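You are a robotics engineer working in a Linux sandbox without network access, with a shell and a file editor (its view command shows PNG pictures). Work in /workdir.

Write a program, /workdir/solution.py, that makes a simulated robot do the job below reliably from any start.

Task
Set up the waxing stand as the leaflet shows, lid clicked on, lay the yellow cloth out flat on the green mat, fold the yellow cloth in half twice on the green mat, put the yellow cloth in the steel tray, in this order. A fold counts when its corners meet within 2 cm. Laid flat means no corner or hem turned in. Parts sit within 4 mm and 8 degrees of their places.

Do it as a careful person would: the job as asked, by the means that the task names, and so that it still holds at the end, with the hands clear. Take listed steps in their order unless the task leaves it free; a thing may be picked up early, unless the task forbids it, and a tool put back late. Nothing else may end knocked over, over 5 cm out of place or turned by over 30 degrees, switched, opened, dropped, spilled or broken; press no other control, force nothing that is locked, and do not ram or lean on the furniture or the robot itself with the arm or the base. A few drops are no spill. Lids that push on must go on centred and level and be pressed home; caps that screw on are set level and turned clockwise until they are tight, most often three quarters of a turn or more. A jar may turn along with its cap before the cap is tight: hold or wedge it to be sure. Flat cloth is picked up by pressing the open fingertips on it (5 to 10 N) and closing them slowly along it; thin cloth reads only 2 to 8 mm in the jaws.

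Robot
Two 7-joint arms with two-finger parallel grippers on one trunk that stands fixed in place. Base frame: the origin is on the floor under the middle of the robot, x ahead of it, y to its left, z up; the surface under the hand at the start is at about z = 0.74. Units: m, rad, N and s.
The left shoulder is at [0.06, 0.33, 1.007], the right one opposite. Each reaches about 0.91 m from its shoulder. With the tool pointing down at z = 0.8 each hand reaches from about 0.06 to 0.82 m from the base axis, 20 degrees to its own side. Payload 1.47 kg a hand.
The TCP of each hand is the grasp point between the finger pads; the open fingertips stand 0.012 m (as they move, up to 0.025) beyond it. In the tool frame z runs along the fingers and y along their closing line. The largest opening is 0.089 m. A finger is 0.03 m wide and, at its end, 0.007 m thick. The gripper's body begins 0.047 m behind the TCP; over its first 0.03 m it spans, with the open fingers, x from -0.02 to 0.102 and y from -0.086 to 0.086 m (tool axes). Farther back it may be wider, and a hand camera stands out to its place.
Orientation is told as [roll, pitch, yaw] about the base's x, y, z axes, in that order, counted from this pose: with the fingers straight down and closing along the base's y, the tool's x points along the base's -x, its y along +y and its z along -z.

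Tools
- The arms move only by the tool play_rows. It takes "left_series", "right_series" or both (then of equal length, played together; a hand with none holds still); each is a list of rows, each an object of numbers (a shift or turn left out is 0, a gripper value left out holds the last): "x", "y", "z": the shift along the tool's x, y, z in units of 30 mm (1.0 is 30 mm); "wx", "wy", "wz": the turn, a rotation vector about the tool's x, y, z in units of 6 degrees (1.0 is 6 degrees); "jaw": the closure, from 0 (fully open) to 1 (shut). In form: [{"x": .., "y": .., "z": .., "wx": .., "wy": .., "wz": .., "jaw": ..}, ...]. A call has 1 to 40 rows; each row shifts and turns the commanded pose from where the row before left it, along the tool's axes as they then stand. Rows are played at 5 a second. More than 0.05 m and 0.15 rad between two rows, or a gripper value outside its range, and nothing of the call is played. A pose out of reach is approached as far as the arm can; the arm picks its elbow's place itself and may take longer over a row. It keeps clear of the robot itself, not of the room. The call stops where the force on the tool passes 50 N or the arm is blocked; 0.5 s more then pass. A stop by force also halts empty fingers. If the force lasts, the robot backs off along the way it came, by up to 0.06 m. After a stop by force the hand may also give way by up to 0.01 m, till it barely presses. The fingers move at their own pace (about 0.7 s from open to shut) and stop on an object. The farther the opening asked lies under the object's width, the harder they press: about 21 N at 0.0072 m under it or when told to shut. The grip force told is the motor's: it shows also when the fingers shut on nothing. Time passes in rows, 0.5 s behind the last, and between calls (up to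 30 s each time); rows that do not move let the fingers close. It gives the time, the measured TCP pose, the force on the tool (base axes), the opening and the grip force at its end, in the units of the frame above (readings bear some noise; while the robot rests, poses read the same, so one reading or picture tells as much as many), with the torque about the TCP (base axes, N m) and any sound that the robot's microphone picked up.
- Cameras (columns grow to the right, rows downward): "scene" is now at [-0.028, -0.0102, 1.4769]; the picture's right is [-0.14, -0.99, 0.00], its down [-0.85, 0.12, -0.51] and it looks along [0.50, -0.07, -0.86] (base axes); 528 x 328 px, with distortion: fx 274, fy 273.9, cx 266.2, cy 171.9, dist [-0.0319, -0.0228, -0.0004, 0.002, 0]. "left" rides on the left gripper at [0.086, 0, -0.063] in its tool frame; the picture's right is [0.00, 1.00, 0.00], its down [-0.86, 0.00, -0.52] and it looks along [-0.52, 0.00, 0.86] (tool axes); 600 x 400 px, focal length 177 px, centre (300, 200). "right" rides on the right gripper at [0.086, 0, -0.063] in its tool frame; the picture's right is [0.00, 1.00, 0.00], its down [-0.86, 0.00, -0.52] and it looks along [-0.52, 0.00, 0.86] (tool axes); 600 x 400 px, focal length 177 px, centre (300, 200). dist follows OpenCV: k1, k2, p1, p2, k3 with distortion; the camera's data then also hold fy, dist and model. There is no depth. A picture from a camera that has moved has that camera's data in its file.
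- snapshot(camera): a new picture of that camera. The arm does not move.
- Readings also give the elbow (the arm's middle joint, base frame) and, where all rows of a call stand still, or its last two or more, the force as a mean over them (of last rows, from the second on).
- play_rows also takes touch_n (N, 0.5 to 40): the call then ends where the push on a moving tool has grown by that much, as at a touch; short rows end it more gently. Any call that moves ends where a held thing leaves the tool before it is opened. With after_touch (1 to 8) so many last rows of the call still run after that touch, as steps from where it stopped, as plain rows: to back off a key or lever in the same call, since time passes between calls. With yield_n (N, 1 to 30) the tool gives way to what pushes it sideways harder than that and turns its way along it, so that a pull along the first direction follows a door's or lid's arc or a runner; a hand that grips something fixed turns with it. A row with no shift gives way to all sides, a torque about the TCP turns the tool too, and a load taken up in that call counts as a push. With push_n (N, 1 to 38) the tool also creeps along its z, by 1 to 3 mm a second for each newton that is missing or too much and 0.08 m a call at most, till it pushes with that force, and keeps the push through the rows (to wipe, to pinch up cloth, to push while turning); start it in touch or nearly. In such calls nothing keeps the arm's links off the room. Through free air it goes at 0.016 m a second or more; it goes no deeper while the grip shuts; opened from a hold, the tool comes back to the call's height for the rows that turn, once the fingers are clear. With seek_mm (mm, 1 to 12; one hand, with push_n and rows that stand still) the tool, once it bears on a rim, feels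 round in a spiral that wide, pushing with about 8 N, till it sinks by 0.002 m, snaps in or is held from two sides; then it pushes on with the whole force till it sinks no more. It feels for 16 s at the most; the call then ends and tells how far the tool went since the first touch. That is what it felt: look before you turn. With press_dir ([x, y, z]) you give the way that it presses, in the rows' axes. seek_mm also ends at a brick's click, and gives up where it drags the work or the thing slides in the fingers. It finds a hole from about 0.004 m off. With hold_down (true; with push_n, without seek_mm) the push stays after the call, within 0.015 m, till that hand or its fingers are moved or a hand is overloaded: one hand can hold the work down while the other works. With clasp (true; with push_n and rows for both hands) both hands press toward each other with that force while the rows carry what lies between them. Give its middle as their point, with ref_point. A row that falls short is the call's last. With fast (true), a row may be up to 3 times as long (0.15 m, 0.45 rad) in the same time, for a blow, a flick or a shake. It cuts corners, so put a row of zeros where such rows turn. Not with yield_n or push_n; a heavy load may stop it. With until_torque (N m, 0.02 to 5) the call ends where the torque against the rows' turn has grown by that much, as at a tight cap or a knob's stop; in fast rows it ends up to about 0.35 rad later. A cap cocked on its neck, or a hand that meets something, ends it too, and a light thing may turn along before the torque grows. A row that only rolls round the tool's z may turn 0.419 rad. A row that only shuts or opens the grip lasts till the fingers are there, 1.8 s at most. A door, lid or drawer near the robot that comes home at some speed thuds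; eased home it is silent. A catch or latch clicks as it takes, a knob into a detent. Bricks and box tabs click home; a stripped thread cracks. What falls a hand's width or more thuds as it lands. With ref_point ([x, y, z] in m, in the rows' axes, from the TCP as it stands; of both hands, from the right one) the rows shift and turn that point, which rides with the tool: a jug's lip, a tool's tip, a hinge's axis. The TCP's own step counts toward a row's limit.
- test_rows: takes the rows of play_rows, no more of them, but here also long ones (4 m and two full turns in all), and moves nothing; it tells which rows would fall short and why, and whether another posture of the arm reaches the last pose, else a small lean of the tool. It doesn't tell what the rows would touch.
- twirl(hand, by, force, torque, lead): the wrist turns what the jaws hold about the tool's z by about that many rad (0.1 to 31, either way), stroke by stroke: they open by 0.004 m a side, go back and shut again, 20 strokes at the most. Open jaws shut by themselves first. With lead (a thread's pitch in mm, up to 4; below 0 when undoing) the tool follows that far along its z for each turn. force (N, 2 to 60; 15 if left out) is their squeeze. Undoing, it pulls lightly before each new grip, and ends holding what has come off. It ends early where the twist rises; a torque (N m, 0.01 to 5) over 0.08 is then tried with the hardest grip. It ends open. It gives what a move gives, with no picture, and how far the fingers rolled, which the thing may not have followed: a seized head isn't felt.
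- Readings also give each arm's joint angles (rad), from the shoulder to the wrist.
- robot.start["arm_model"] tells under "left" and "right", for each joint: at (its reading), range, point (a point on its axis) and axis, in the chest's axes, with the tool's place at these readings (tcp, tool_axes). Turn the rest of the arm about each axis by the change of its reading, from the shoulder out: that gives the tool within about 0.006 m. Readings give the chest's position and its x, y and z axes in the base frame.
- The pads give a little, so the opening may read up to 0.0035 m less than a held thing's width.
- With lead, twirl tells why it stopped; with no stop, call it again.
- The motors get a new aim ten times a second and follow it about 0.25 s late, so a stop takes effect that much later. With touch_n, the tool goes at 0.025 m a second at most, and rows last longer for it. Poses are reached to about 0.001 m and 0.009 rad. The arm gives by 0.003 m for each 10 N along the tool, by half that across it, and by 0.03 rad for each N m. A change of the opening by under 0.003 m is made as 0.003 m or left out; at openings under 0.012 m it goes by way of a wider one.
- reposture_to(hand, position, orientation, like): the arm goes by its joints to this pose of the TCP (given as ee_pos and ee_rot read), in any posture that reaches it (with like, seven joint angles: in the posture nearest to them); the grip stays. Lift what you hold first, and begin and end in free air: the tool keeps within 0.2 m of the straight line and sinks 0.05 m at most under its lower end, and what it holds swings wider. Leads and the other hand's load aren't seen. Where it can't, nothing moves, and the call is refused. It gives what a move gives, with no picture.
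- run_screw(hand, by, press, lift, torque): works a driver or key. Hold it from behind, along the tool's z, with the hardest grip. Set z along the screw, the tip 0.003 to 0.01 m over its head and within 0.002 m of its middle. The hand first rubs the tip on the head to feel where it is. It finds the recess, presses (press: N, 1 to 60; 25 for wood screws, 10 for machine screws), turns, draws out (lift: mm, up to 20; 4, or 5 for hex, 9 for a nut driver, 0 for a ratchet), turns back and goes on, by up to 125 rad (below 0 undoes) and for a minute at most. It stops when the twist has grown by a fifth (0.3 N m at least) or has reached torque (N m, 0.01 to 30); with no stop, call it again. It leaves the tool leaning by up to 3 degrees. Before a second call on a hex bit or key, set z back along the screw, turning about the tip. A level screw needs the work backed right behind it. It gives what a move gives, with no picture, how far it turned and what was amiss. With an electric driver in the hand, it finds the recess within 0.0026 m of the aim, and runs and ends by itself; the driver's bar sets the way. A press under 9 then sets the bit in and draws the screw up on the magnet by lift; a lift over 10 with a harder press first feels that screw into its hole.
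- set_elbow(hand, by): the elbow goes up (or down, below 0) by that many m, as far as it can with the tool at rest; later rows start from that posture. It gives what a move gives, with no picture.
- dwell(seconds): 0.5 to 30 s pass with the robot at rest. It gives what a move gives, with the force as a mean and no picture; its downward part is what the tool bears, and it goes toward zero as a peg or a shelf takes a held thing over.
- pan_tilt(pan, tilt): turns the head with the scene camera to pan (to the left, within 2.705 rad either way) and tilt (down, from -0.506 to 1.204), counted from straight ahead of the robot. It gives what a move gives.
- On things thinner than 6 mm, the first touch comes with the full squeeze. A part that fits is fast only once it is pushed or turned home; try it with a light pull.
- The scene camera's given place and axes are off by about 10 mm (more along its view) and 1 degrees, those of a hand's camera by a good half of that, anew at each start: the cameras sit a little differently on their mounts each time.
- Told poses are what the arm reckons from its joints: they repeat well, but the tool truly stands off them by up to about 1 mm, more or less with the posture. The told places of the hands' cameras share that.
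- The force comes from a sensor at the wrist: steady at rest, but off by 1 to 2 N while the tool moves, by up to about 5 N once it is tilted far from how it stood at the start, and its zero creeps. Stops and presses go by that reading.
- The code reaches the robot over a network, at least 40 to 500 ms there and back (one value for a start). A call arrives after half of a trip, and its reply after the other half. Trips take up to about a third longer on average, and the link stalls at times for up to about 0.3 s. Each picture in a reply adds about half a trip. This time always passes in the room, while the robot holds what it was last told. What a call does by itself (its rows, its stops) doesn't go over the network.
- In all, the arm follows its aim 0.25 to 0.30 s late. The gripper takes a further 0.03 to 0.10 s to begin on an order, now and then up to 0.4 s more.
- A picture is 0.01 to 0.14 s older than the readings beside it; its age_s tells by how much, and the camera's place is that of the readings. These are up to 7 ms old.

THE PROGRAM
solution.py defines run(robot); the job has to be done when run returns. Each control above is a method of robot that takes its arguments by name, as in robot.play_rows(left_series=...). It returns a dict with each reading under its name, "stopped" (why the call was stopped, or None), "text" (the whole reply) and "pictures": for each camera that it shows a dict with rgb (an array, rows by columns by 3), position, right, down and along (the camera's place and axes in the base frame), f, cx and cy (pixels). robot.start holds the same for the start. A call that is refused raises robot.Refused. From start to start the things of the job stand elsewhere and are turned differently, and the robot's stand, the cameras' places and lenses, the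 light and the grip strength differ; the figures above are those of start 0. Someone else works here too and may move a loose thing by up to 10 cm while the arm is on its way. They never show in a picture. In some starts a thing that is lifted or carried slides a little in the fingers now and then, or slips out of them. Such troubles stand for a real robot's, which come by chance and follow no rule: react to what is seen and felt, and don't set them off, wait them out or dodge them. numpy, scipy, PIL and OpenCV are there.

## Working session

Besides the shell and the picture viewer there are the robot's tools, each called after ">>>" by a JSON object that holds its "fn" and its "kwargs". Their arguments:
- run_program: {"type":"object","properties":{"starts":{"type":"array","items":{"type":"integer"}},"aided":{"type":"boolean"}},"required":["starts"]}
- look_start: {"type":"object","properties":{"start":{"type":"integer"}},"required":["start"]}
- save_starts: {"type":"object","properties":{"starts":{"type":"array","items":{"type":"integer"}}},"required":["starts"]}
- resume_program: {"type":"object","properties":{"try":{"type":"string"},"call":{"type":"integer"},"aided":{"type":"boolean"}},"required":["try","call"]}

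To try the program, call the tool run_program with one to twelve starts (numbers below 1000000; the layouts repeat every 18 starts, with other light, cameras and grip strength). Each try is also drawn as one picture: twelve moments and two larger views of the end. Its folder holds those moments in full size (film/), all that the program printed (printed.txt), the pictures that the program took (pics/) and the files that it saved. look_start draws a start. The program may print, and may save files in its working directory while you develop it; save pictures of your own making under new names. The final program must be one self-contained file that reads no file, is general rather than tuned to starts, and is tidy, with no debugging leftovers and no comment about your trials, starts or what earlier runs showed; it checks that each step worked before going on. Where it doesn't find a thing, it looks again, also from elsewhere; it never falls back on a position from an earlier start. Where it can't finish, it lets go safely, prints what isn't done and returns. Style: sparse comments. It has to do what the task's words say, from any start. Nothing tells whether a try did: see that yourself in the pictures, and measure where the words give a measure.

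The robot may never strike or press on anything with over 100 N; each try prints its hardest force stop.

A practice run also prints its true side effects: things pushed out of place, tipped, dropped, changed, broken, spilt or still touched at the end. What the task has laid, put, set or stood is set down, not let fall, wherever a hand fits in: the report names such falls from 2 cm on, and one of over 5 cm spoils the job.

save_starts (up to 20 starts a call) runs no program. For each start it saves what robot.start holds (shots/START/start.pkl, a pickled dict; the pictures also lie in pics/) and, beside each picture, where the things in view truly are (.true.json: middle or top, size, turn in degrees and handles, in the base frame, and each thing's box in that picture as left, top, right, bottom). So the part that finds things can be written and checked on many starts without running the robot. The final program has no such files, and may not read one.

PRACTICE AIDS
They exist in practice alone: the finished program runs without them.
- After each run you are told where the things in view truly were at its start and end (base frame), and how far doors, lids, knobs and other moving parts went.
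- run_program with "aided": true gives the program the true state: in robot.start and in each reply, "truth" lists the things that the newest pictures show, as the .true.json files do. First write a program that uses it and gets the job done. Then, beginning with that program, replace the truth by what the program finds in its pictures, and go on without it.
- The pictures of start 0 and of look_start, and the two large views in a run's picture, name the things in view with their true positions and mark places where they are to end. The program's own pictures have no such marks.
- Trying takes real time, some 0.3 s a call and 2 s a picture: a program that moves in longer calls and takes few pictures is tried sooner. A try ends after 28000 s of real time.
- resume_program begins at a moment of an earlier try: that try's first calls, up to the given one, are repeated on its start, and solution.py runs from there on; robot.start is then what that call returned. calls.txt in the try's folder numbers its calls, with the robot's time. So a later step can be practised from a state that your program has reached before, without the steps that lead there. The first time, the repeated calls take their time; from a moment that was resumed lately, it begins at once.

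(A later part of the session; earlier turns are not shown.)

```bash
cd /workdir; cat dev/stand.py; cat dev/main.py; cat dev/log.py
```

```text
PLATE_TOP = 0.748
RING, SLOTS = -0.085, (0.005, 0.095)


class Part:
    """A part of the stand. Each grip is the turn of the hand against the part, the width and a cost."""

    def __init__(self, name, shape, height, grips, finger_floor, seat, foot, entry):
        self.name, self.shape, self.height, self.grips = name, shape, height, grips
        self.finger_floor, self.seat, self.foot, self.entry = finger_floor, seat, foot, entry
        self.seated = shape.lifted(foot - TABLE)

    def cloud(self, place, foot=TABLE):
        top = min(self.height, self.shape.points[:, 2].max() - TABLE + 0.003)
        return np.r_[prism(self.shape.outline, place, foot, foot + top),
                     prism(circle(0.009, 8), place, foot + top, foot + self.height)]


def all_round(width):
    return [(turn, width, 0) for turn in np.arange(24) * np.pi / 12]


REST = Shape(rectangle(0.016, 0.07), 0.788, 'blue', 0.2, solid_from=0.743)
REST.points[:, 2] = np.interp(np.abs(REST.points[:, 1]), [0.0215, 0.022, 0.027], [0.78, 0.789, 0.794])
REST_GRIPS = [(np.pi / 2, 0.016, 0), (-np.pi / 2, 0.016, 0), (0, 0.07, 1.5), (np.pi, 0.07, 1.5)]
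POT = Part('pot', Shape(circle(0.0237), 0.798, 'red', 0.25, rim=True), 0.058, all_round(0.05), 0.026,
           RING, PLATE_TOP, 0.03)
LID = Part('lid', Shape(circle(0.028), 0.756, 'red', 0.3, solid_from=0.742), 0.016, all_round(0.056), 0.0025,
           RING, 0.798, 0.02)
DAUBER = Part('dauber', Shape(circle(0.0205), 0.78, 'orange', 0.15), 0.074, all_round(0.018), 0.045, RING, 0.774, 0.05)
RESTS = [Part(name, REST, 0.054, REST_GRIPS, 0.017, slot, PLATE_TOP, 0.024)
         for name, slot in zip(('first rest', 'second rest'), SLOTS)]
BILLET = Part('billet', Shape(rectangle(0.14, 0.04), 0.764, 'bright', 0.4, cell=0.003), 0.024,
              [(0, 0.04, 0), (np.pi, 0.04, 0)], 0.003, np.mean(SLOTS), 0.788, 0.024)
BILLET.seated = Shape(BILLET.shape.outline, 0.812, 'warm', 0.04, cell=0.003)
PARTS = [POT, LID, DAUBER, *RESTS, BILLET]
REST_FACE = Shape(rectangle(0.054, 0.07) + [0.007, 0], 0.756, 'blue', 0.15, solid_from=0.743, yaws=(0, 2 * np.pi))
REST_FACE.points[(REST_FACE.side == 0) & (np.abs(REST_FACE.points[:, 1]) < 0.0215), 0] = 0.02
TOPPLED = Part('toppled rest', REST_FACE, 0.016, [(0, 0.07, 0), (np.pi, 0.07, 0), (np.pi / 2, 0.04, 1), (-np.pi / 2, 0.04, 1)],
               0.003, None, MAT_TOP, 0.01)


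class Stand:
    """Sets up the waxing stand with the left hand."""
    hand = 'left'

    def __init__(self, site):
        self.site, self.body = site, site.body
        self.plate = self.dropped = None
        self.loose = {}
        self.pot_offset = np.zeros(3)
        self.left = list(PARTS)

    def overview(self, attempt=0):
        site = self.site
        spots = ([(0.12, 0.22, 1.6, 0), (0.12, 0.42, 3.1, 0.35), (-0.03, 0.38, 0.6, 0)],
                 [(0.1, 0.05, 1.0, 0), (0.18, 0.3, 3.1, 0.45), (0.05, 0.5, 4.6, 0)],
                 [(-0.05, 0.0, 1.6, 0), (0.05, 0.25, 3.1, 0), (-0.03, 0.45, 1.6, 0)])[attempt % 3]
        return [site.look_from(self.hand, at(site.mat[:2] + (x, y), TABLE + 0.31), yaw, np.array([lean, 0]), jaw=1)
                for x, y, yaw, lean in spots]

    def area(self):
        return self.site.mat[:2] + [-0.2, -0.15], self.site.mat[:2] + [0.36, 0.7]

    def find_parts(self, views):
        self.loose.clear()
        for shape in dict.fromkeys(part.shape for part in reversed(self.left)):
            parts = [part for part in self.left if part.shape is shape]
            for part, place in zip(parts, shape.search(views, *self.area(), len(parts), self.taken_up)):
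                self.note(part, shape.fit(views, place, (3, 2))[0])

    def taken_up(self, xy):
        """Where no further part can be standing."""
        taken = self.site.behind_leaflet(xy)
        for place, half in [(self.plate, (0.125, 0.05))] + [
                (self.loose[p.name], p.shape.outline.max(0) + 0.005) for p in self.left if p.name in self.loose]:
            taken |= np.all(np.abs(turned(xy - place[:2], -place[2])) < half, -1)
        return taken

    def note(self, part, place):
        self.loose[part.name] = place
        self.site.obstacles[part.name] = part.cloud(place)

    def find_plate(self, views):
        site = self.site
        for place in PLATE.search(views, *self.area()):
            views = [site.look_from(self.hand, at(placed([[along, 0.0]], place)[0], TABLE + 0.21), place[2] + np.pi / 2)
                     for along in (-0.06, 0.06)]
            place, share = PLATE.fit(views, place)
            if share > 0.5:
                self.plate = min((place + [0, 0, turn] for turn in (0, np.pi)), key=lambda p: -self.slot_marks(views, p))
                site.obstacles['plate'] = np.r_[
                    prism(circle(0.032), self.seat(RING), PLATE_TOP, 0.77),
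                    np.concatenate([prism(rectangle(0.028, 0.084), self.seat(s), PLATE_TOP, 0.762) for s in SLOTS])]
                return True
        return False

    @staticmethod
    def slot_marks(views, place):
        """How much straight edge there is where the outer slot would be with the plate lying this way round."""
        across = np.arange(-0.018, 0.0181, 0.001) + SLOTS[1]
        grid = np.stack(np.meshgrid(across, np.linspace(-0.03, 0.03, 25), [0.758]), -1)[:, :, 0]
        total = 0
        for view in views:
            px = view.project(placed(grid, place))
            if view.shows(px).all():
                total += np.abs(np.median(np.diff(sample(view.tone('bright'), px), axis=1), axis=0)).sum()
        return total

    def seat(self, along):
        return np.r_[placed([[along, 0.0]], self.plate)[0], self.plate[2]]

    def target(self, part):
        return self.seat(part.seat) + {LID: 1, DAUBER: 0.5}.get(part, 0) * self.pot_offset

    def survey(self, mat_views):
        site = self.site
        for attempt in range(3):
            views = self.overview(attempt)
            site.calibrate(self.hand, mat_views + views)
            if site.leaflet is None:
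                site.note_leaflet(views + mat_views[-1:])
            if self.plate is not None or self.find_plate(views):
                self.find_parts(views)
                if len(self.loose) == len(self.left):
                    return
        if self.plate is None:
            raise Trouble('the base plate is not to be seen')

    def inspect(self, shape, place, within):
        """Finds an outline from straight above, near the given place."""
        long = shape.radius > 0.05
        yaw = place[2] + np.pi / 2 if long else None
        if long and np.cos(yaw - azimuth(self.hand, place)) > 0:
            yaw += np.pi
        for _ in range(3):
            view = self.site.look_from(self.hand, at(place, shape.z + (0.2 if long else 0.16)), yaw, jaw=0)
            found = shape.near([view], place, within)
            if found is None or np.linalg.norm(found[:2] - place[:2]) < 0.008:
                break
            place = found
        return found

    def locate(self, part):
        for attempt in range(7):
            place = self.inspect(part.shape, self.loose[part.name], 0.02) if part.name in self.loose else None
            if place is not None:
                self.note(part, place)
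                return place
            views = self.overview(attempt)
            if self.dropped is not None:
                views.insert(0, self.site.look_from(self.hand, at(self.dropped, TABLE + 0.31), jaw=1))
            self.find_parts(views)
            for rest in RESTS:
                if rest in self.left and rest.name not in self.loose:
                    self.stand_up(rest, views)
        raise Trouble(f'the {part.name} is not to be found')

    def holds(self, part, place, foot, turns, width, lean):
        """Poses of the hand that hold the part at this place."""
        depth, drop = min(0.012, part.height / 2), 0.015 * abs(np.sin(lean))
        for turn in turns:
            yaw = own_yaw(self.hand, place, place[2] + turn)
            pose = Pose(at(place, foot + part.finger_floor + depth * np.cos(lean) + drop), yaw, lean * heading(yaw))
            yield pose.shifted((depth - fingertip(width)) * pose.R[:, 2])

    def cost(self, pose, width, cloud, lift):
        cost = max(strain(self.hand, pose), strain(self.hand, pose.shifted(lift * UP)))
        if np.isfinite(cost):
            room = min(self.site.room(pose.shifted(z * UP), width, cloud) for z in (0, lift / 2))
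            cost += 300 * max(0, 0.012 - room) + 50 * (room < 0.001)
        return cost + 0.15 * abs(pose.yaw - self.body.aim[self.hand].yaw)

    def plan(self, part, place, foot, seat):
        """The best pair of poses for taking the part and for setting it in."""
        cloud = self.site.cloud(but=[part.name])
        around = self.site.cloud(but=[part.name, 'plate'] + [p.name for p in PARTS if p.seat == part.seat])
        best = (np.inf,)
        for lean in sorted(np.arange(-0.9, 0.91, 0.075), key=abs):
            if 5 * abs(lean) > best[0]:
                break
            for width in {grip[1] for grip in part.grips}:
                turns, _, extra = zip(*(grip for grip in part.grips if grip[1] == width))
                gap = min(OPENING, width + 0.022)
                take = min((self.cost(p, gap, cloud, part.height), i, p)
                           for i, p in enumerate(self.holds(part, place, foot, turns, width, lean)))
                if take[0] < best[0]:
                    put = min((self.cost(p, width + 0.012, around, 0.04), i, p)
                              for i, p in enumerate(self.holds(part, seat, part.foot, turns, width, lean)))
                    best = min(best, (take[0] + put[0] + extra[0], width, gap, take[2], put[2]), key=lambda b: b[0])
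        if not np.isfinite(best[0]):
            raise Trouble(f'the {part.name} is out of reach')
        return best[1:]

    def take(self, part, shape, place, foot, seat):
        """Grips the part if it is still at its place; gives its width and the poses here and at its seat."""
        body, site, hand = self.body, self.site, self.hand
        width, gap, take, put = self.plan(part, place, foot, seat)
        above = take.shifted((part.height - part.finger_floor + 0.012) * UP)
        if not site.travel(hand, above, floor=0.85, jaw=jaw_for(gap), but=[part.name]):
            return None
        now = shape.near([site.look(hand)], place, 0.006)
        log('check', part.name, now is not None and (now - place).round(4), 'lean', take.lean.round(2), 'w', width)
        if part is not TOPPLED and (now is None or np.linalg.norm(now[:2] - place[:2]) > 0.006):
            if now is not None:
                self.loose[part.name] = now
            return None
        if self.lower(take, 6, step=0.01) < (0.012 if part is TOPPLED else 0.002):
            if self.clasp(gap, width):
                return width, take, put
        body.go(hand, above)
        return None

    def clasp(self, gap, width):
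        self.body.grip([self.hand], np.linspace(jaw_for(gap), jaw_for(width - 0.01), 5))
        self.body.grip([self.hand], [1])
        if self.holding(width):
            return True
        self.body.grip([self.hand], [jaw_for(gap)] * 3)
        return False

    def lower(self, goal, force, step=0.004):
        """Goes down until the hand bears on something, twice to be sure; gives its height over the goal."""
        height = np.inf
        for _ in range(4):
            arrived = self.body.go(self.hand, goal, step=step, rest=1, touch_n=force)
            before, height = height, self.body.pose(self.hand).p[2] - goal.p[2]
            if arrived or before - height < 0.002:
                break
        return height

    def holding(self, width):
        return abs(self.body.width(self.hand) - width + 0.001) < 0.004 and 'left the tool' not in str(self.body.state['stopped'])

    def carry(self, part, width, foot, put):
        site, here = self.site, self.body.aim[self.hand]
        cloud = site.cloud(but=['leaflet'])
        path = np.linspace(here.p[:2], put.p[:2], 30)
        near = np.linalg.norm(cloud[:, None, :2] - path, axis=-1).min(1) < part.shape.radius + 0.02
        floor = cloud[near, 2].max(initial=TABLE) + 0.026 + here.p[2] - foot
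        self.body.go(self.hand, here.shifted(0.02 * UP), step=0.01)
        arrived = self.holding(width) and site.travel(self.hand, put.shifted((part.entry + 0.018) * UP), floor, step=0.02)
        if not self.holding(width):
            self.dropped = self.body.aim[self.hand].p[:2]
        return arrived and self.holding(width)

    def set_in(self, part, put):
        """Lowers the held part into its seat; tells whether it went in."""
        body, hand = self.body, self.hand
        height = self.lower(put.shifted(-0.005 * UP), 4) - 0.005
        log('touch', part.name, round(height, 4))
        if (0.011 if part is BILLET else 0.007) < height < (0.021 if part in RESTS else 0.04):
            body.grip([hand], [1] * 3, push_n=8, seek_mm=6, press_dir=[float(v) for v in -put.R[2]])
            height = body.pose(hand).p[2] - put.p[2]
            log('seek', part.name, (body.pose(hand).p - put.p).round(4), body.force(hand))
        return height < (0.016 if part in (POT, DAUBER) else 0.012)

    def press(self, snaps, most):
        """Presses down a millimetre at a time until the lid is heard to snap."""
        start = self.body.aim[self.hand]
        for depth in np.arange(0.001, 0.013, 0.001):
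            if self.body.snaps > snaps or self.body.force(self.hand)[2] > most:
                break
            self.body.go(self.hand, start.shifted(-depth * UP), rest=1)

    def press_lid_home(self, place, snaps):
        pose = min((Pose(at(place, LID.seated.z + fingertip(0.036)), own_yaw(self.hand, place, yaw), lean)
                    for yaw in np.arange(12) * np.pi / 6 for lean in [(0, 0)]),
                   key=lambda p: self.cost(p, 0.036, self.site.cloud(but=['pot', 'lid']), 0.03))
        self.site.travel(self.hand, pose.shifted(0.025 * UP), jaw=jaw_for(0.036), but=['pot', 'lid'])
        self.lower(pose.shifted(-0.003 * UP), 4)
        self.press(snaps, 30)
        self.body.go(self.hand, pose.shifted(0.03 * UP), step=0.015)

    def let_go(self, part, width):
        body, hand = self.body, self.hand
        if body.force(hand)[2] > 3:
            body.go(hand, body.pose(hand))
        body.grip([hand], [jaw_for(width + 0.012)] * 3)
        body.go(hand, body.aim[hand].shifted((part.height - part.finger_floor + 0.02) * UP), step=0.015)

    def put_back(self, part, width, take):
        body, hand = self.body, self.hand
        body.go(hand, body.aim[hand].shifted(0.02 * UP), step=0.01)
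        self.site.travel(hand, take.shifted(0.035 * UP), floor=body.aim[hand].p[2] + 0.02, step=0.02)
        self.lower(take.shifted(-0.004 * UP), 4)
        self.let_go(part, width)

    def upending(self, place):
        """The hand's poses on a rest that lies at this place on the mat, and when it has turned it upright."""
        way = heading(place[2])
        low, = self.holds(TOPPLED, place + at(0.015 * way, 0), MAT_TOP, [0], 0.07, -0.9)
        edge = at(place[:2] - 0.02 * way, MAT_TOP)
        swing = rotvec(np.pi / 2 * np.cross(at(way, 0), UP))
        return low, Pose(edge + swing @ (low.p - edge), low.yaw, low.lean + np.pi / 2 * way)

    def find_toppled(self, views):
        """The place of a rest that lies on its face, and the level that it lies on."""
        def barred(xy):
            seated = [np.linalg.norm(xy - self.seat(r.seat)[:2], axis=-1) < 0.04 for r in RESTS if r not in self.left]
            return np.any(seated + [self.site.behind_leaflet(xy)], 0)

        for chosen in (views[:1], views):
            for guess in REST_FACE.search(chosen, *self.area(), 2, barred):
                for foot in (TABLE, 0.75, 0.76):
                    place = self.inspect(REST_FACE.lifted(foot - TABLE), guess, 0.015)
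                    log('toppled', guess, foot, place)
                    if place is not None:
                        return place, foot
        return None, None

    def stand_up(self, rest, views):
        """Lays a toppled rest on the mat, where the hand has room to lean, and turns it upright there."""
        body, site, hand = self.body, self.site, self.hand
        cloud = site.cloud()
        spots = [np.r_[xy, azimuth(hand, xy) + np.pi + turn] for turn in (0, 0.5, -0.5, 1, -1, 1.5, -1.5)
                 for xy in placed([[x, y] for x in (-0.12, 0, 0.12) for y in (-0.06, 0.03, 0.12)], site.mat)]
        spot = spots[np.argmin([sum(self.cost(p, OPENING, cloud, 0.03) for p in self.upending(s)) + 0.02 * i for i, s in enumerate(spots)])]
        place, foot = self.find_toppled(views)
        grip = None if place is None else self.take(TOPPLED, REST_FACE.lifted(foot - TABLE), place, foot, spot)
        if grip is None or not self.carry(TOPPLED, grip[0], foot, grip[2]):
            return
        self.lower(grip[2].shifted(-0.01 * UP), 4)
        self.let_go(TOPPLED, grip[0])
        self.dropped, place = spot[:2], self.inspect(TOPPLED.seated, spot, 0.02)
        log('laid', place); truth(self, rest, 'set')
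        if place is None:
            return
        low, high = self.upending(place)
        if site.travel(hand, low.shifted(0.03 * UP), jaw=0) and self.lower(low, 6) < 0.003 and self.clasp(OPENING, 0.07):
            truth(self, rest, 'clasped')
            body.go(hand, low.shifted(0.03 * UP), high.shifted(0.03 * UP), step=0.015, rest=2)
            truth(self, rest, 'turned')
            self.lower(high.shifted(-0.005 * UP), 4)
            self.note(rest, place - at(0.028 * heading(place[2]), 0))
        self.let_go(rest, 0.077)
        truth(self, rest, 'stood')

    def fit(self, part):
        body, site, hand = self.body, self.site, self.hand
        seat, snaps, misplaced = self.seat(part.seat), body.snaps, None
        for _ in range(10):
            shape, place, foot = misplaced or (part.shape, self.locate(part), TABLE)
            grip = self.take(part, shape, place, foot, self.target(part))
            if grip is None:
                continue
            width, take, put = grip
            truth(self, part, 'taken')
            misplaced = None
            site.obstacles.pop(part.name, None)
            carried = self.carry(part, width, foot, put)
            truth(self, part, 'carried' if carried else 'LOST')
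            if not (carried and self.set_in(part, put)):
                if self.holding(width):
                    self.put_back(part, width, take)
                continue
            if part is LID:
                self.press(snaps, 18)
            self.let_go(part, width)
            site.obstacles[part.name] = part.cloud(seat, part.foot)
            place = self.inspect(part.seated, seat, 0.008 if part is not BILLET else 0.02)
            log('seen', part.name, place is not None and (place - seat).round(4))
            truth(self, part, 'set')
            if place is None:
                self.loose.pop(part.name, None)
            elif part is BILLET and np.linalg.norm(place[:2] - self.target(part)[:2]) > 0.0024:
                misplaced = part.seated, place, part.foot
            else:
                for _ in range(2):
                    if part is LID and body.snaps == snaps:
                        self.press_lid_home(place, snaps)
                if part is LID and body.snaps == snaps:
                    raise Trouble('the lid did not click on')
                if part in (POT, LID):
                    self.pot_offset = np.r_[place[:2] - seat[:2], 0]
                return
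        raise Trouble(f'the {part.name} could not be set in')

    def set_up(self):
        while self.left:
            self.fit(self.left[0])
            self.loose.pop(self.left.pop(0).name, None)


def let_go_safely(site):
    """Sets down what a hand still holds."""
    body = site.body
    for hand in HANDS:
        if body.width(hand) > 0.001 and body.state[hand + '_finger_force'] > 5:
            body.go(hand, body.aim[hand].raised(MAT_TOP + SHUT + 0.01), step=0.01, touch_n=4)
            body.grip([hand], [jaw_for(body.width(hand) + 0.02)] * 3)
            body.go(hand, drawn_in(hand, body.aim[hand].shifted(0.08 * UP)), step=0.02)


def run(robot):
    site = Site(Body(robot))
    undone = ['setting up the waxing stand', 'laying the cloth out flat, folding it twice and putting it in the tray']
    try:
        site.find_mat()
        stand = Stand(site)
        stand.survey(site.study_mat('left'))
        stand.set_up()
        undone.pop(0)
        site.park('left')
        site.study_mat('right'); checkpoint(site, 'assembled'); log('STAGE assembled', round(site.body.state['clock']))
        Cloth(site).finish(); log('STAGE DONE', round(site.body.state['clock']))
        print('The stand is set up, and the cloth lies folded in the tray.')
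    except Trouble as trouble:
        log('STAGE GAVE UP', trouble)
        print(f'Stopped because {trouble}. Not done: {"; ".join(undone)}.')
    try:
        let_go_safely(site)
        site.park(*HANDS)
    except Trouble as trouble:
        print(f'The arms are not parked: {trouble}.')


LOG = open('log.txt', 'w')
np.set_printoptions(precision=4, suppress=True, linewidth=200)
BODY = []
def log(*a):
    print('%6.1f' % (BODY[0].state['clock'] if BODY else 0), '#%d' % COUNT[0], *[str(x).replace('np.float64', '').replace('array', '').replace('\n ', '') if not isinstance(x, str) else x for x in a], file=LOG, flush=True)
COUNT = [0]
ELB = {}
def elbow_off(b, h):
    return float(SIDE[h] * (np.array(b.state[h + '_elbow'])[:2] - SHOULDER[h][:2]) @ heading(azimuth(h, b.state[h + '_ee_pos']) + np.pi / 2))
_init, _call = Body.__init__, Body.call
def init(s, robot):
    _init(s, robot); BODY.append(s)
def call(s, name, **k):
    COUNT[0] += 1
    before = {h: (np.round(s.state[h + '_joint angles'], 2), s.pose(h).p) for h in HANDS}
    o = _call(s, name, **k)
    for h in HANDS:
        e = elbow_off(s, h)
        if abs(e) > 0.09 and abs(e - ELB.get(h, 0)) > 0.03: log('   elbow', h, round(e, 2), name)
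        if abs(e - ELB.get(h, 0)) > 0.03: ELB[h] = e
    extra = [l for l in o['text'].split('\n') if l and not any(l.startswith(w) for w in ('clock', 'left_', 'right_', 'chest', 'head', 'left joints', 'right joints', 'pictures', 'taken'))]
    extra = [e for e in extra if 'changed by as much' not in e and 'stops so far' not in e and not (name == 'set_elbow' and 'out of reach' in e)]
    if extra: log('   >>', name, [e[:200] for e in extra])
    if any('passed its limit' in e for e in extra):
        for h in HANDS: log('      was', h, before[h], 'now', np.round(s.state[h + '_joint angles'], 2), s.pose(h).p, s.pose(h).lean, s.force(h))
    return o
Body.__init__, Body.call = init, call
def true(name):
    return [t for t in BODY[0].state.get('truth', []) if name in t['name']]
def truth(stand, part, tag):
    b = BODY[0]
    if 'truth' not in b.state: return
    if tag != 'set': b.call('snapshot', camera='left')
    key = {'pot': 'wax pot', 'billet': 'sample billet'}.get(part.name, part.name.split()[-1])
    T = true(key)
    if T:
        p = b.pose('left').p
        t = min(T, key=lambda t: np.linalg.norm(t['centre'] - p))
        s = stand.seat(part.seat)
        log('   TRUE', tag, part.name, 'rel tcp', ((t['centre'] - p) * 1000).round(1), 'rel seat', ((t['centre'][:2] - s[:2]) * 1000).round(1), 'z', t['foot_top_z'], 'tilt', t['tilt'], 'yaw', round(np.degrees(wrap(np.radians(t['yaw']) - s[2], np.pi))))
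import pickle
def own():
    c = true('yellow cloth')
    return np.array(c[0]['own_corners']) if c else None
def cloth_truth(tag=''):
    c = true('yellow cloth')
    if c:
        o = own()
        log('   TRUE', tag, c[0]['own_corners'], 'open', c[0]['lies_open'], 'top', c[0]['top_z'], 'd01 12 23 30 02 13', [round(1000 * np.linalg.norm(o[i] - o[j])) for i, j in ((0, 1), (1, 2), (2, 3), (3, 0), (0, 2), (1, 3))])
SHOWN = [0]
def show(seen, *points):
    im = np.repeat(seen.mask[..., None].astype(np.uint8) * 120, 3, 2)
    def px(p): return tuple(int(v) for v in np.rint((np.asarray(p)[:2] - seen.plan.xy[0, 0]) / seen.plan.cell)[::-1])
    for p in points: cv2.circle(im, px(p), 4, (0, 255, 0), 1)
    if own() is not None:
        for p in own(): cv2.circle(im, px(p), 3, (0, 0, 255), -1)
    SHOWN[0] += 1
    cv2.imwrite('sil_%02d.png' % SHOWN[0], im[::-1, ::-1])
def checkpoint(site, tag):
    pickle.dump({k: v for k, v in vars(site).items() if k != 'body'}, open('site.pkl', 'wb'))
    log('CHECKPOINT', tag)
def resume(robot, run):
    b = Body(robot); site = Site(b)
    vars(site).update(pickle.load(open(f'/workdir/runs/{run}/site.pkl', 'rb')))
    return b, site, Cloth(site)
def refresh(cam='scene'):
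    BODY[0].call('snapshot', camera=cam)
def guarded(f):
    def run(robot):
        try: f(robot)
        except Exception:
            import traceback; log('CRASH', traceback.format_exc()[-700:])
    return run
def variant():
    n = int(open('/workdir/dev/variant').read()); open('/workdir/dev/variant', 'w').write(str(n + 1)); log('VARIANT', n); return n
def stage(tag):
    c = true('yellow cloth')
    if c:
        if tag in ('fold2', 'tray'): cloth_truth()
        o = own(); D = lambda i, j, n=3: round(1000 * np.linalg.norm((o[i] - o[j])[:n]))
        P = [(0, 1), (1, 2), (2, 3), (3, 0), (0, 2), (1, 3)]
        log('STAGE', tag, 'open', c[0]['lies_open'], [D(*p) for p in P], 'xy', [D(*p, 2) for p in P] if c[0]['lies_open'] < 0.6 else '', 'z', ((o[:, 2] - 0.744) * 1000).round().astype(int).tolist(), 'top', round(1000 * (c[0]['top_z'] - 0.744)))
def verbose(*hands):
    inner = Body.call
    def call(s, name, **k):
        o = inner(s, name, **k)
        if name != 'snapshot':
            for h in hands:
                p = s.pose(h); log('    ', name[:4], 'push' if 'push_n' in k else '', h[0], p.p, round(p.yaw, 2), p.lean.round(2), 'q', np.round(s.state[h + '_joint angles'], 2), 'F', s.force(h), 'st', round(stretch(h, p), 3))
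        return o
    Body.call = call
START = [0]
def calibrated(robot):
    import glob, json, os
    START[0] = int(os.getcwd().split('start')[1])
    for d in sorted(glob.glob('/workdir/runs/09[05-9]_start*') + glob.glob('/workdir/runs/1[0-9][0-9]_start*')):
        f = d + '/pics/000_left.json'
        if os.path.exists(f) and os.path.exists(d + '/site.pkl') and np.allclose(json.load(open(f))['position'], robot.start['pictures']['left']['position'], atol=2e-4):
            b, site, c = resume(robot, d.split('/')[-1]); checkpoint(site, 'cached ' + d[-12:])
            b.follow({h: [b.aim[h].raised(max(1.03, b.aim[h].p[2]))] for h in HANDS}, jaw=1); site.park(*HANDS)
            return b, site, c
    b = Body(robot); site = Site(b)
    site.find_mat()
    views = site.study_mat('left'); site.note_leaflet(views); site.park('left')
    site.study_mat('right'); site.park('right'); checkpoint(site, 'calibrated')
    return b, site, Cloth(site)
LIMIT = [1e9]
```

```bash
cd /workdir; sed -n 1,420p dev/cloth.py
```

```text
CLOTH = 0.314
LYING = MAT_TOP + 0.002
SHUT = fingertip(0)
FLAP = 0.032
YAWS = {h: side * np.pi / 2 for h, side in SIDE.items()}
CORNERS = np.array([[1, -1], [1, 1], [-1, 1], [-1, -1]])


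def across(v):
    return np.array([-v[1], v[0]])


def swung(pose, lean):
    """The pose leaned further about the shut fingertips."""
    leaned = Pose(pose.p, pose.yaw, pose.lean + lean)
    return leaned.shifted(SHUT * (pose.R[:, 2] - leaned.R[:, 2]))


def hands_apart(poses, width=0.003):
    return clearance(poses['left'], width, hand_points(poses['right'], width))


class Silhouette:
    """The largest yellow patch around a point, as seen from above."""

    def __init__(self, views, centre, half, z=LYING, cell=0.001, least=0.35):
        plan = self.plan = Plan(centre - half, centre + half, cell)
        total = weights = 0
        for view in views:
            laid = plan.of(view, view.tone('yellow'), z)
            weight = np.isfinite(laid) / np.linalg.norm(level(plan.xy, z) - view.position, axis=-1) ** 8
            total, weights = total + weight * np.nan_to_num(laid), weights + weight
        image = cv2.GaussianBlur((total / np.maximum(weights, 1e-9)).astype(np.float32), (0, 0), 1)
        labels, count = ndimage.label(ndimage.binary_opening(image > least, iterations=2))
        self.mask = ndimage.binary_fill_holes(labels == 1 + np.argmax(np.bincount(labels.ravel(), minlength=2)[1:]))
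        self.share = self.mask.sum() * (cell / CLOTH) ** 2
        if self:
            self.mask |= ndimage.binary_dilation(self.mask, iterations=4, mask=image > least)
            edge = max(cv2.findContours(self.mask.astype(np.uint8), cv2.RETR_EXTERNAL, cv2.CHAIN_APPROX_NONE)[0], key=len)
            self.points, self.edge = plan.xy[self.mask], plan.xy[edge[:, 0, 1], edge[:, 0, 0]]
            self.centre = self.points.mean(0)
            self.whole = not (ndimage.binary_dilation(self.mask, iterations=2) & (weights == 0)).any()

    def __bool__(self):
        return bool(self.share > 0.03)

    def thickest(self):
        depth = ndimage.distance_transform_edt(self.mask)
        return self.plan.xy[np.unravel_index(depth.argmax(), depth.shape)]

    def tip(self, way, within=0.05):
        """The point that lies farthest that way, and the direction from it into the cloth."""
        reach = self.edge @ unit(way)
        tip = self.edge[reach > reach.max() - 0.0015]
        tip = tip[np.linalg.norm(tip - tip[len(tip) // 2], axis=1) < 0.02].mean(0)
        return tip, unit(self.points[np.linalg.norm(self.points - tip, axis=1) < within].mean(0) - tip)

    def crossing(self, point, way, within=0.02):
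        """Where the outline is met from the point, going that way."""
        beside = self.edge[np.abs((self.edge - point) @ across(way)) < within]
        reach = (beside - point) @ way
        return point + way * np.median(reach[reach > reach.max() - 0.03])

    def line(self, a, b, begin, end):
        """A straight fit to the outline beside that part of the way from a to b, as a point and a direction."""
        way = unit(b - a)
        along, off = (self.edge - a) @ way, (self.edge - a) @ across(way)
        use = (along > begin) & (along < end) & (np.abs(off) < 0.035)
        if use.sum() < 10:
            return a, way
        slope, offset = np.polyfit(along[use], off[use], 1)
        return a + offset * across(way), unit(way + slope * across(way))

    def corner(self, way, end=0.055):
        """Where the hems beside the tip would meet, and their directions from there, the clockwise one first."""
        tip, inward = self.tip(way)
        (p, u), (q, v) = (self.line(tip, tip + turned(inward, turn), 0.012, end) for turn in (-np.pi / 4, np.pi / 4))
        meet = p + u * ((q - p) @ across(v)) / min(u @ across(v), -0.3)
        return meet if np.linalg.norm(meet - tip) < 0.02 else tip, np.array([u, v])

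    def covers(self, points):
        index = np.rint((points - self.plan.xy[0, 0]) / self.plan.cell).astype(int)
        return self.mask[tuple(np.clip(index, 0, np.array(self.mask.shape) - 1).T)]

    def straight(self, corner, along, inward):
        """How far from the corner the outline keeps to that direction."""
        reach = np.arange(0.008, 0.15, 0.004)
        hem = corner + reach[:, None] * along
        return reach[np.argmin(np.r_[self.covers(hem + 0.004 * inward) & ~self.covers(hem - 0.004 * inward), False][:len(reach)] & (reach < reach[-1]))]

    def corners(self, yaw=0.0, begin=0.02, end=0.08):
        """The four tips, anticlockwise from the far right, and where the hems beside them would meet."""
        tips = np.array([self.tip(turned(way, yaw))[0] for way in CORNERS])
        meets = []
        for i, tip in enumerate(tips):
            (p, u), (q, v) = (self.line(tip, tips[(i + k) % 4], begin, end) for k in (1, -1))
            meet = p + u * ((q - p) @ across(v)) / np.copysign(max(abs(u @ across(v)), 0.3), u @ across(v))
            meets.append(meet if np.linalg.norm(meet - tip) < 0.04 else tip)
        return tips, np.array(meets)


class Pinch:
    """The pads land on two points; the second stays where it is, unless they are to meet half way."""

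    def __init__(self, outer, inner, yaw=None, centred=False, lean=0.0, step=0.0):
        self.way, self.width = unit(inner - outer), np.linalg.norm(inner - outer)
        self.middle, self.yaw, self.lean, self.step = (outer + inner) / 2, yaw, lean, step
        self.shift = 0 if centred else self.width / 2

    @staticmethod
    def around(point, way, width, yaw=None):
        return Pinch(point - width / 2 * way, point + width / 2 * way, yaw, centred=True)

    @staticmethod
    def inside(point, inward, begin, end, yaw=None, centred=False, lean=0.0, step=0.0):
        return Pinch(point + begin * inward, point + end * inward, yaw, centred, lean, step)


class Cloth:
    """Handles the cloth with both hands."""

    def __init__(self, site):
        self.site, self.body = site, site.body
        self.tray, self.whereabouts, self.slack = None, None, 0.0
        self.zero, self.landed, self.pinched = {}, {}, {}
        self.end = 1 if site.mat[0] < 0.51 else -1
        self.centre = site.mat[:2] + [np.interp(site.mat[0], (0.42, 0.58), (0.015, -0.015)), -0.008]

    def spot(self, ahead, aside, z):
        return at(self.centre + [ahead, aside], z)

    def aside(self, hand):
        side = SIDE[hand]
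        self.site.travel(hand, Pose([0.36, self.centre[1] + side * 0.44, 1.05], side * 1.6), floor=0.92)

    def look_at(self, hand, point, yaw):
        view = self.site.look_from(hand, at(point, MAT_TOP + 0.24), yaw, jaw=1, behind=0.05)
        return Silhouette([view], np.asarray(point[:2]), 0.2)

    def survey(self):
        """Both hands look at their halves of the mat."""
        mat = self.site.mat
        for hand in HANDS:
            self.site.unwind(hand)
        self.bring({h: Pose(at(mat[:2] + [0.05 - 0.1 * mat[0], side * 0.16], 0.945), side * np.pi / 2, (0, -side * 0.18))
                    for h, side in SIDE.items()}, jaw=1)
        seen = Silhouette([self.site.look(h) for h in HANDS], mat[:2], 0.25)
        if seen:
            self.whereabouts = seen.centre
            tips, meets = seen.corners()
            log('survey', round(seen.share, 3), seen.whole, 'blunt', (np.linalg.norm(tips - meets, axis=1) * 1000).round(), 'sides', (np.linalg.norm(tips - np.roll(tips, -1, 0), axis=1) * 1000).round()); cloth_truth(); show(seen, *tips, *meets)
        return seen

    def bring(self, poses, jaw=None, floor=0.81):
        """Takes empty hands to their poses; together if the way is clear."""
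        site, body = self.site, self.body
        if len(poses) == 2:
            routes = {h: [drawn_in(h, p.raised(max(p.p[2], floor))) for p in (body.aim[h], goal)] + [goal] for h, goal in poses.items()}
            tracks, cloud = body.steps(routes, 0.05), site.cloud()
            if all(hands_apart(dict(zip(tracks, pair)), 0.06) > 0.015 and
                   all(site.room(p, 0.06, cloud) > 0.008 and stretch(h, p) > 0.135 for h, p in zip(tracks, pair))
                   for pair in zip(*tracks.values())) and body.follow(routes, jaw=jaw, rest=2):
                return [site.tuck(h) for h in poses]
        for hand in sorted(poses, key=lambda h: -site.room(poses[h], OPENING, site.other_hand(h))):
            if not site.travel(hand, poses[hand], floor, jaw.get(hand) if isinstance(jaw, dict) else jaw):
                site.travel(hand, poses[hand], floor + 0.05)

    @staticmethod
    def touching(hand, point, yaw, width, z, least=0.0):
        """The pose that has the fingertips' lowest edge at the point, leaning across the jaws if the reach needs it."""
        way = heading(yaw) * np.sign(np.cos(yaw - azimuth(hand, point)))
        if stretch(hand, Pose(at(point, z + SHUT), yaw)) < 0.17:
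            way = -way
        for lean in np.arange(least, 0.7, 0.02):
            pose = Pose(at(point, z), yaw, lean * way)
            low = fingertip(width) * pose.R[:, 2] - 0.015 * at(way * np.cos(lean) * min(0.7, 8 * lean), np.sin(lean))
            pose = pose.shifted(-low)
            if 0.17 < stretch(hand, pose) and stretch(hand, pose.shifted(0.04 * UP)) < ARM_SPAN:
                break
        return pose

    def pinch_pose(self, hand, pinch, z, cloud):
        options = []
        for turn in (-np.pi / 2, np.pi / 2):
            yaw = own_yaw(hand, pinch.middle, bearing(pinch.way) + turn)
            pose = self.touching(hand, pinch.middle, yaw, pinch.width, z, pinch.lean)
            pose = swung(pose, pinch.step / (pinch.width + 0.007) * pinch.way)
            wish = self.body.aim[hand].yaw if pinch.yaw is None else pinch.yaw
            cost = strain(hand, pose) + abs(yaw - wish) * (0.2 if pinch.yaw is None else 2)
            options.append((cost + 500 * max(0, 0.01 - self.site.room(pose, pinch.width, cloud)), turn, pose))
        return min(options)[2]

    def press(self, poses, jaws, push):
        """Sets the fingertips down on the cloth."""
        body = self.body
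        self.bring({h: p.shifted(0.04 * UP) for h, p in poses.items()}, {h: jaws[h] for h in poses})
        if any(np.linalg.norm(body.aim[h].p[:2] - p.p[:2]) > 0.02 for h, p in poses.items()):
            raise Mishap('the hand does not get to the cloth')
        self.zero.update({h: body.load(h) for h in poses}); log('  zero', [body.load(h) for h in poses])
        body.follow({h: [p] for h, p in poses.items()}, step=0.02, rest=1)
        self.bear(jaws, push)

    def bear(self, jaws, push):
        for _ in range(3):
            self.slide({h: self.body.aim[h] for h in jaws}, {h: [jaw] * 5 for h, jaw in jaws.items()}, push)
            if all(self.body.force(h)[2] > push / 2 for h in jaws):
                break

    def slide(self, goals, jaws, push):
        """Moves the hands along the table and their jaws through the given closures, pressing all the while."""
        body, series = self.body, {}
        for hand, goal in goals.items():
            rows = body.rows_through([body.aim[hand].toward(goal, t) for t in np.linspace(0, 1, len(jaws[hand]) + 1)])
            series[hand + '_series'] = [dict(row, jaw=float(j)) for row, j in zip(rows + [{}] * 2, np.pad(jaws[hand], (0, 2), 'edge'))]
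        way = {'press_dir': [float(v) for v in -body.aim[hand].R[2]]} if len(goals) == 1 else {}
        body.call('play_rows', **series, push_n=push, **way)
        body.aim.update({h: body.pose(h) for h in goals})

    def drag(self, shifts, jaws, push):
        self.slide({h: self.body.aim[h].shifted(at(shift, 0)) for h, shift in shifts.items()}, jaws, push)

    def imbalance(self, hand):
        """Where the load lies between the pads, from -1 to 1 along the tool's y."""
        pose, (force, torque) = self.body.aim[hand], self.body.load(hand) - self.zero[hand]
        tips = at(SHUT * pose.R[:2, 2], MAT_TOP - pose.p[2])
        lever = (torque - np.cross(tips, force)) @ np.cross(pose.R[:, 1], UP) / max(force[2], 1)
        return float(np.clip(lever / (self.body.width(hand) / 2 + 0.0035), -1, 1))

    def level_pads(self, jaws, push):
        """Rocks the hands till both pads bear: one that only hovers doesn't take the cloth along."""
        aim = self.body.aim
        for gain in (0.022, 0.018, 0.016, 0.014) + (0.012,) * 5:
            off = {h: self.imbalance(h) for h in jaws}
            log('  imbalance', np.array(list(off.values())).round(2), [self.body.force(h)[2] for h in jaws])
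            if max(map(abs, off.values())) < 0.25:
                break
            self.slide({h: swung(aim[h], gain * o * abs(o) ** 0.5 * aim[h].R[:2, 1]) for h, o in off.items()},
                       {h: [j] * 2 for h, j in jaws.items()}, push)

    def rise(self, hands, by=0.04, **options):
        self.body.follow({h: [drawn_in(h, self.body.aim[h].shifted(by * UP))] for h in hands}, step=0.02, **options)

    def land(self, pinches, push, top=LYING):
        """Sets the open pads down; tells whether there is room for both hands."""
        poses, cloud = {}, self.site.cloud()
        for hand, pinch in pinches.items():
            other = [self.site.other_hand(hand)] * (len(pinches) == 1) + [hand_points(p, pinch.width) for p in poses.values()]
            poses[hand] = self.pinch_pose(hand, pinch, top + 0.004, np.concatenate([cloud] + other))
        if len(poses) == 2 and hands_apart(poses, pinch.width) < 0.008:
            log('too close')
            return False
        self.press(poses, {h: jaw_for(p.width) for h, p in pinches.items()}, push)
        return True

    def pinch(self, pinches, push=9, top=LYING, **options):
        """Pinches up the cloth and lifts it a little; tells whether each of the hands has it."""
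        return self.land(pinches, push, top) and self.gather(pinches, push, **options)

    def close(self, pinches, push):
        jaws = {h: jaw_for(p.width) for h, p in pinches.items()}
        if not any(p.step for p in pinches.values()):
            self.level_pads(jaws, push)
        self.landed.update({h: self.body.aim[h] for h in pinches})
        self.drag({h: p.shift * p.way for h, p in pinches.items()}, {h: np.linspace(j, 1, 9)[1:] for h, j in jaws.items()}, push)
        for hand in [h for h in pinches if self.body.width(h) > 0.012]:
            self.site.tuck(hand)
            self.drag({hand: np.zeros(2)}, {hand: np.linspace(jaw_for(self.body.width(hand)), 1, 7)[1:]}, push)
        self.pinched.update({h: self.body.aim[h] for h in pinches})
        log('pinched', [(self.body.aim[h].p, self.body.aim[h].lean.round(2), self.body.width(h)) for h in pinches])
        for _ in range(2):
            self.rise(pinches, 0.012, jaw=1, rest=2)
            if all(self.body.width(h) < 0.004 for h in pinches):
                break
        log('lifted', [self.body.width(h) for h in pinches]); cloth_truth()

    def close_again(self, pinches, push):
        """Lets the pinched ridge stand and gathers more cloth into it."""
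        body, jaws = self.body, {h: jaw_for(p.width) for h, p in pinches.items()}
        goals = {h: self.landed[h].shifted(0.004 * UP) for h in pinches}
        body.follow({h: [body.aim[h]] * 2 + [p.raised(body.aim[h].p[2]), p] for h, p in goals.items()}, jaw=jaws, step=0.01)
        self.bear(jaws, push)
        self.close(pinches, push)

    def fingertips(self, hand):
        pose = self.pinched[hand]
        return (pose.p + SHUT * pose.R[:, 2])[:2]

    def gather(self, pinches, push, firm=0.0014):
        """Closes the pads along the cloth; a hand that has too little of it gathers more at the same place."""
        self.close(pinches, push)
        for wider in (0.003, 0.006):
            weak = {h: Pinch.around(p.middle, p.way, p.width + wider) for h, p in pinches.items() if self.body.width(h) < firm}
            if weak:
                self.close_again(weak, push)
            firm = min(firm, 0.0014)
        return self.holding(*pinches)

    def holding(self, *hands):
        return all(self.body.width(h) > 0.001 for h in hands)

    def carry(self, routes, step=0.03, **options):
        body = self.body
        for leg in zip(*routes.values()):
            for _ in range(3):
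                arrived = body.follow({h: [p] for h, p in zip(routes, leg)}, step=step, **options)
                if not self.holding(*routes):
                    raise Mishap('the cloth slipped out of the fingers')
                if len(routes) == 2 and self.tension() > 6:
                    raise Mishap('there is too little cloth between the hands')
                for hand in routes:
                    self.site.tuck(hand)
                if arrived:
                    break

    @staticmethod
    def held(hand, point, yaw):
        return reaching(hand, point, yaw, most=1.2)

    def let_go(self, *hands, away=(0, 0)):
        self.body.grip(hands, [jaw_for(0.06)] * 3)
        self.body.follow({h: [drawn_in(h, self.body.aim[h].shifted(at(away, z))) for z in (0.03, 0.09)] for h in hands}, step=0.02)

    def find(self):
        """Looks for the cloth with the head; gives a point on it."""
        site = self.site
        site.park(*HANDS)
        for pan, tilt in ((-0.35, 0.95), (0, 1.0), (-0.7, 0.9), (0.4, 0.9)):
            self.body.call('pan_tilt', pan=pan, tilt=tilt)
            seen = Silhouette([site.look('scene')], site.mat[:2] + [0, -0.1], 0.55, TABLE + 0.025, 0.004, 0.5)
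            if seen.share > 0.06:
                return seen.thickest()
        raise Trouble('the yellow cloth is not to be seen')

    def view_heap(self, z=TABLE + 0.015):
        """Finds the cloth, and the tray too if the cloth lies at it."""
        site, point = self.site, self.find() if self.whereabouts is None else self.whereabouts
        for attempt in range(4):
            view = site.look_from('right', at(point, 1.08 + 0.03 * attempt), jaw=1, behind=0.06)
            if self.tray is None or self.over_rim(point)[0] < 0.03:
                self.tray = next(iter(TRAY.search([view], point - 0.12, point + 0.12)), self.tray)
            seen = Silhouette([view], point, 0.27, z, least=0.45)
            if seen and seen.whole and self.tray is not None:
                break
            point = seen.centre if seen else self.find()
        if not seen or self.tray is None:
            raise Trouble(f'the {"steel tray" if seen else "yellow cloth"} is not to be seen')
        self.whereabouts = seen.centre
        return seen

    def over_rim(self, point):
        """How far the point lies outside the tray's rim, and the way along the rim there."""
        local = turned(point - self.tray[:2], -self.tray[2])
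        return np.abs(local).max() - 0.109, heading(self.tray[2] + np.pi / 2 * (abs(local[0]) > abs(local[1])))

    def take_tip(self, favoured=(0, 0)):
        """Takes the cloth with the right hand by the tip that sticks out most; gives the way from there into it."""
        def merit(tip):
            reach = np.linalg.norm(tip - SHOULDER['right'][:2])
            return np.linalg.norm(tip - middle) + tip @ favoured - 3 * max(0, reach - 0.74, 0.3 - reach)

        for attempt in range(5):
            seen = self.view_heap()
            middle = self.tray[:2] if self.over_rim(seen.centre)[0] < 0 else seen.centre
            tip, inward = max((seen.tip(heading(a), 0.06) for a in np.arange(0, 6.2, np.pi / 12)), key=lambda t: merit(t[0]))
            place = tip + (0.038 + 0.01 * attempt) * inward
            outside, along = self.over_rim(place)
            if abs(outside) > 0.04:
                place, along = place + 0.005 * inward, turned(inward, np.pi / 4)
            log('heap', self.tray, tip, inward, place, outside, seen.whole); show(seen, tip, place)
            yaw = -1.45 * np.pi - wrap(np.pi / 2 - bearing(inward))
            if self.pinch({'right': Pinch.around(place, along, 0.044, yaw)}, top=TABLE + 0.03, firm=0.0018):
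                return inward
            self.let_go('right')
        raise Trouble('the cloth could not be picked up')

    def trail(self, yaw):
        """Lets the cloth hang from the right hand and draws it out over the mat to the right; gives where its tail will be."""
        here, ahead = self.body.aim['right'], np.interp(self.centre[0], (0.4, 0.65), (0.04, -0.1))
        start, end = self.spot(ahead, 0.13, 1.19), self.spot(ahead, -0.35, 0.84)
        over = at((here.p + start) / 2 if here.p[1] > self.centre[1] - 0.2 or here.p[2] > 0.82 else here.p, start[2])
        yaw = np.clip(wrap(yaw + np.pi) - np.pi, azimuth('right', start) - 5.9, azimuth('right', end) - 0.25)
        log('trail', round(here.yaw, 2), round(yaw, 2))
        self.carry({'right': [self.held('right', over, here.yaw), self.held('right', start, yaw)]}, step=0.04)
        self.body.call('dwell', seconds=4)
        self.carry({'right': [self.held('right', p, yaw) for p in np.linspace(start - 0.06 * UP, end, 4)]}, step=0.04)
        log('trailed'); cloth_truth()
        self.whereabouts = end[:2] + [0, 0.18]
        return end[:2] + [0.02, 0.31]

    def corner_pinch(self, hand, seen, way, end, flap, turn=0.0, least=0.0):
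        """A pinch on the side hem by a corner, its ridge along the hem between the hands; None unless the corner lies open."""
        if not seen:
            return None
        corner, hems = seen.corner(way)
        along, inward = hems[::SIDE[hand] * end]
        lengths = seen.straight(corner, along, inward), seen.straight(corner, inward, along)
        clean = abs(along @ inward) < (0.22 if least else 0.35) and lengths[0] > 1.5 * least and lengths[1] > least
        log('tip', corner, along, inward, clean, [round(1000 * v) for v in lengths]); show(seen, corner)
        point = corner + flap * along + 0.013 * inward
        if clean and np.linalg.norm(point - SHOULDER[hand][:2]) < 0.77:
            return Pinch.around(point, along, 0.039, YAWS[hand] + turn)
        return None

    @staticmethod
    def tip_pinch(hand, seen, way, end, turn=0.0):
        """The like for a corner that doesn't lie open."""
        tip, inward = seen.tip(way)
        return Pinch.around(tip + 0.04 * inward, turned(inward, -SIDE[hand] * end * np.pi / 4), 0.04, YAWS[hand] + turn)

    def pair(self, ahead, z, gap, yaws):
        return {h: [self.held(h, self.spot(ahead, side * gap / 2, z), yaws[h])] for h, side in SIDE.items()}

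    def tension(self):
        return (self.body.force('right') - self.body.force('left'))[1] / 2

    def hang(self, ahead, depth, apart, yaws):
        """Lifts the cloth till it hangs taut between the hands; gives their height and distance."""
        body, top = self.body, MAT_TOP + SHUT + depth + 0.015
```

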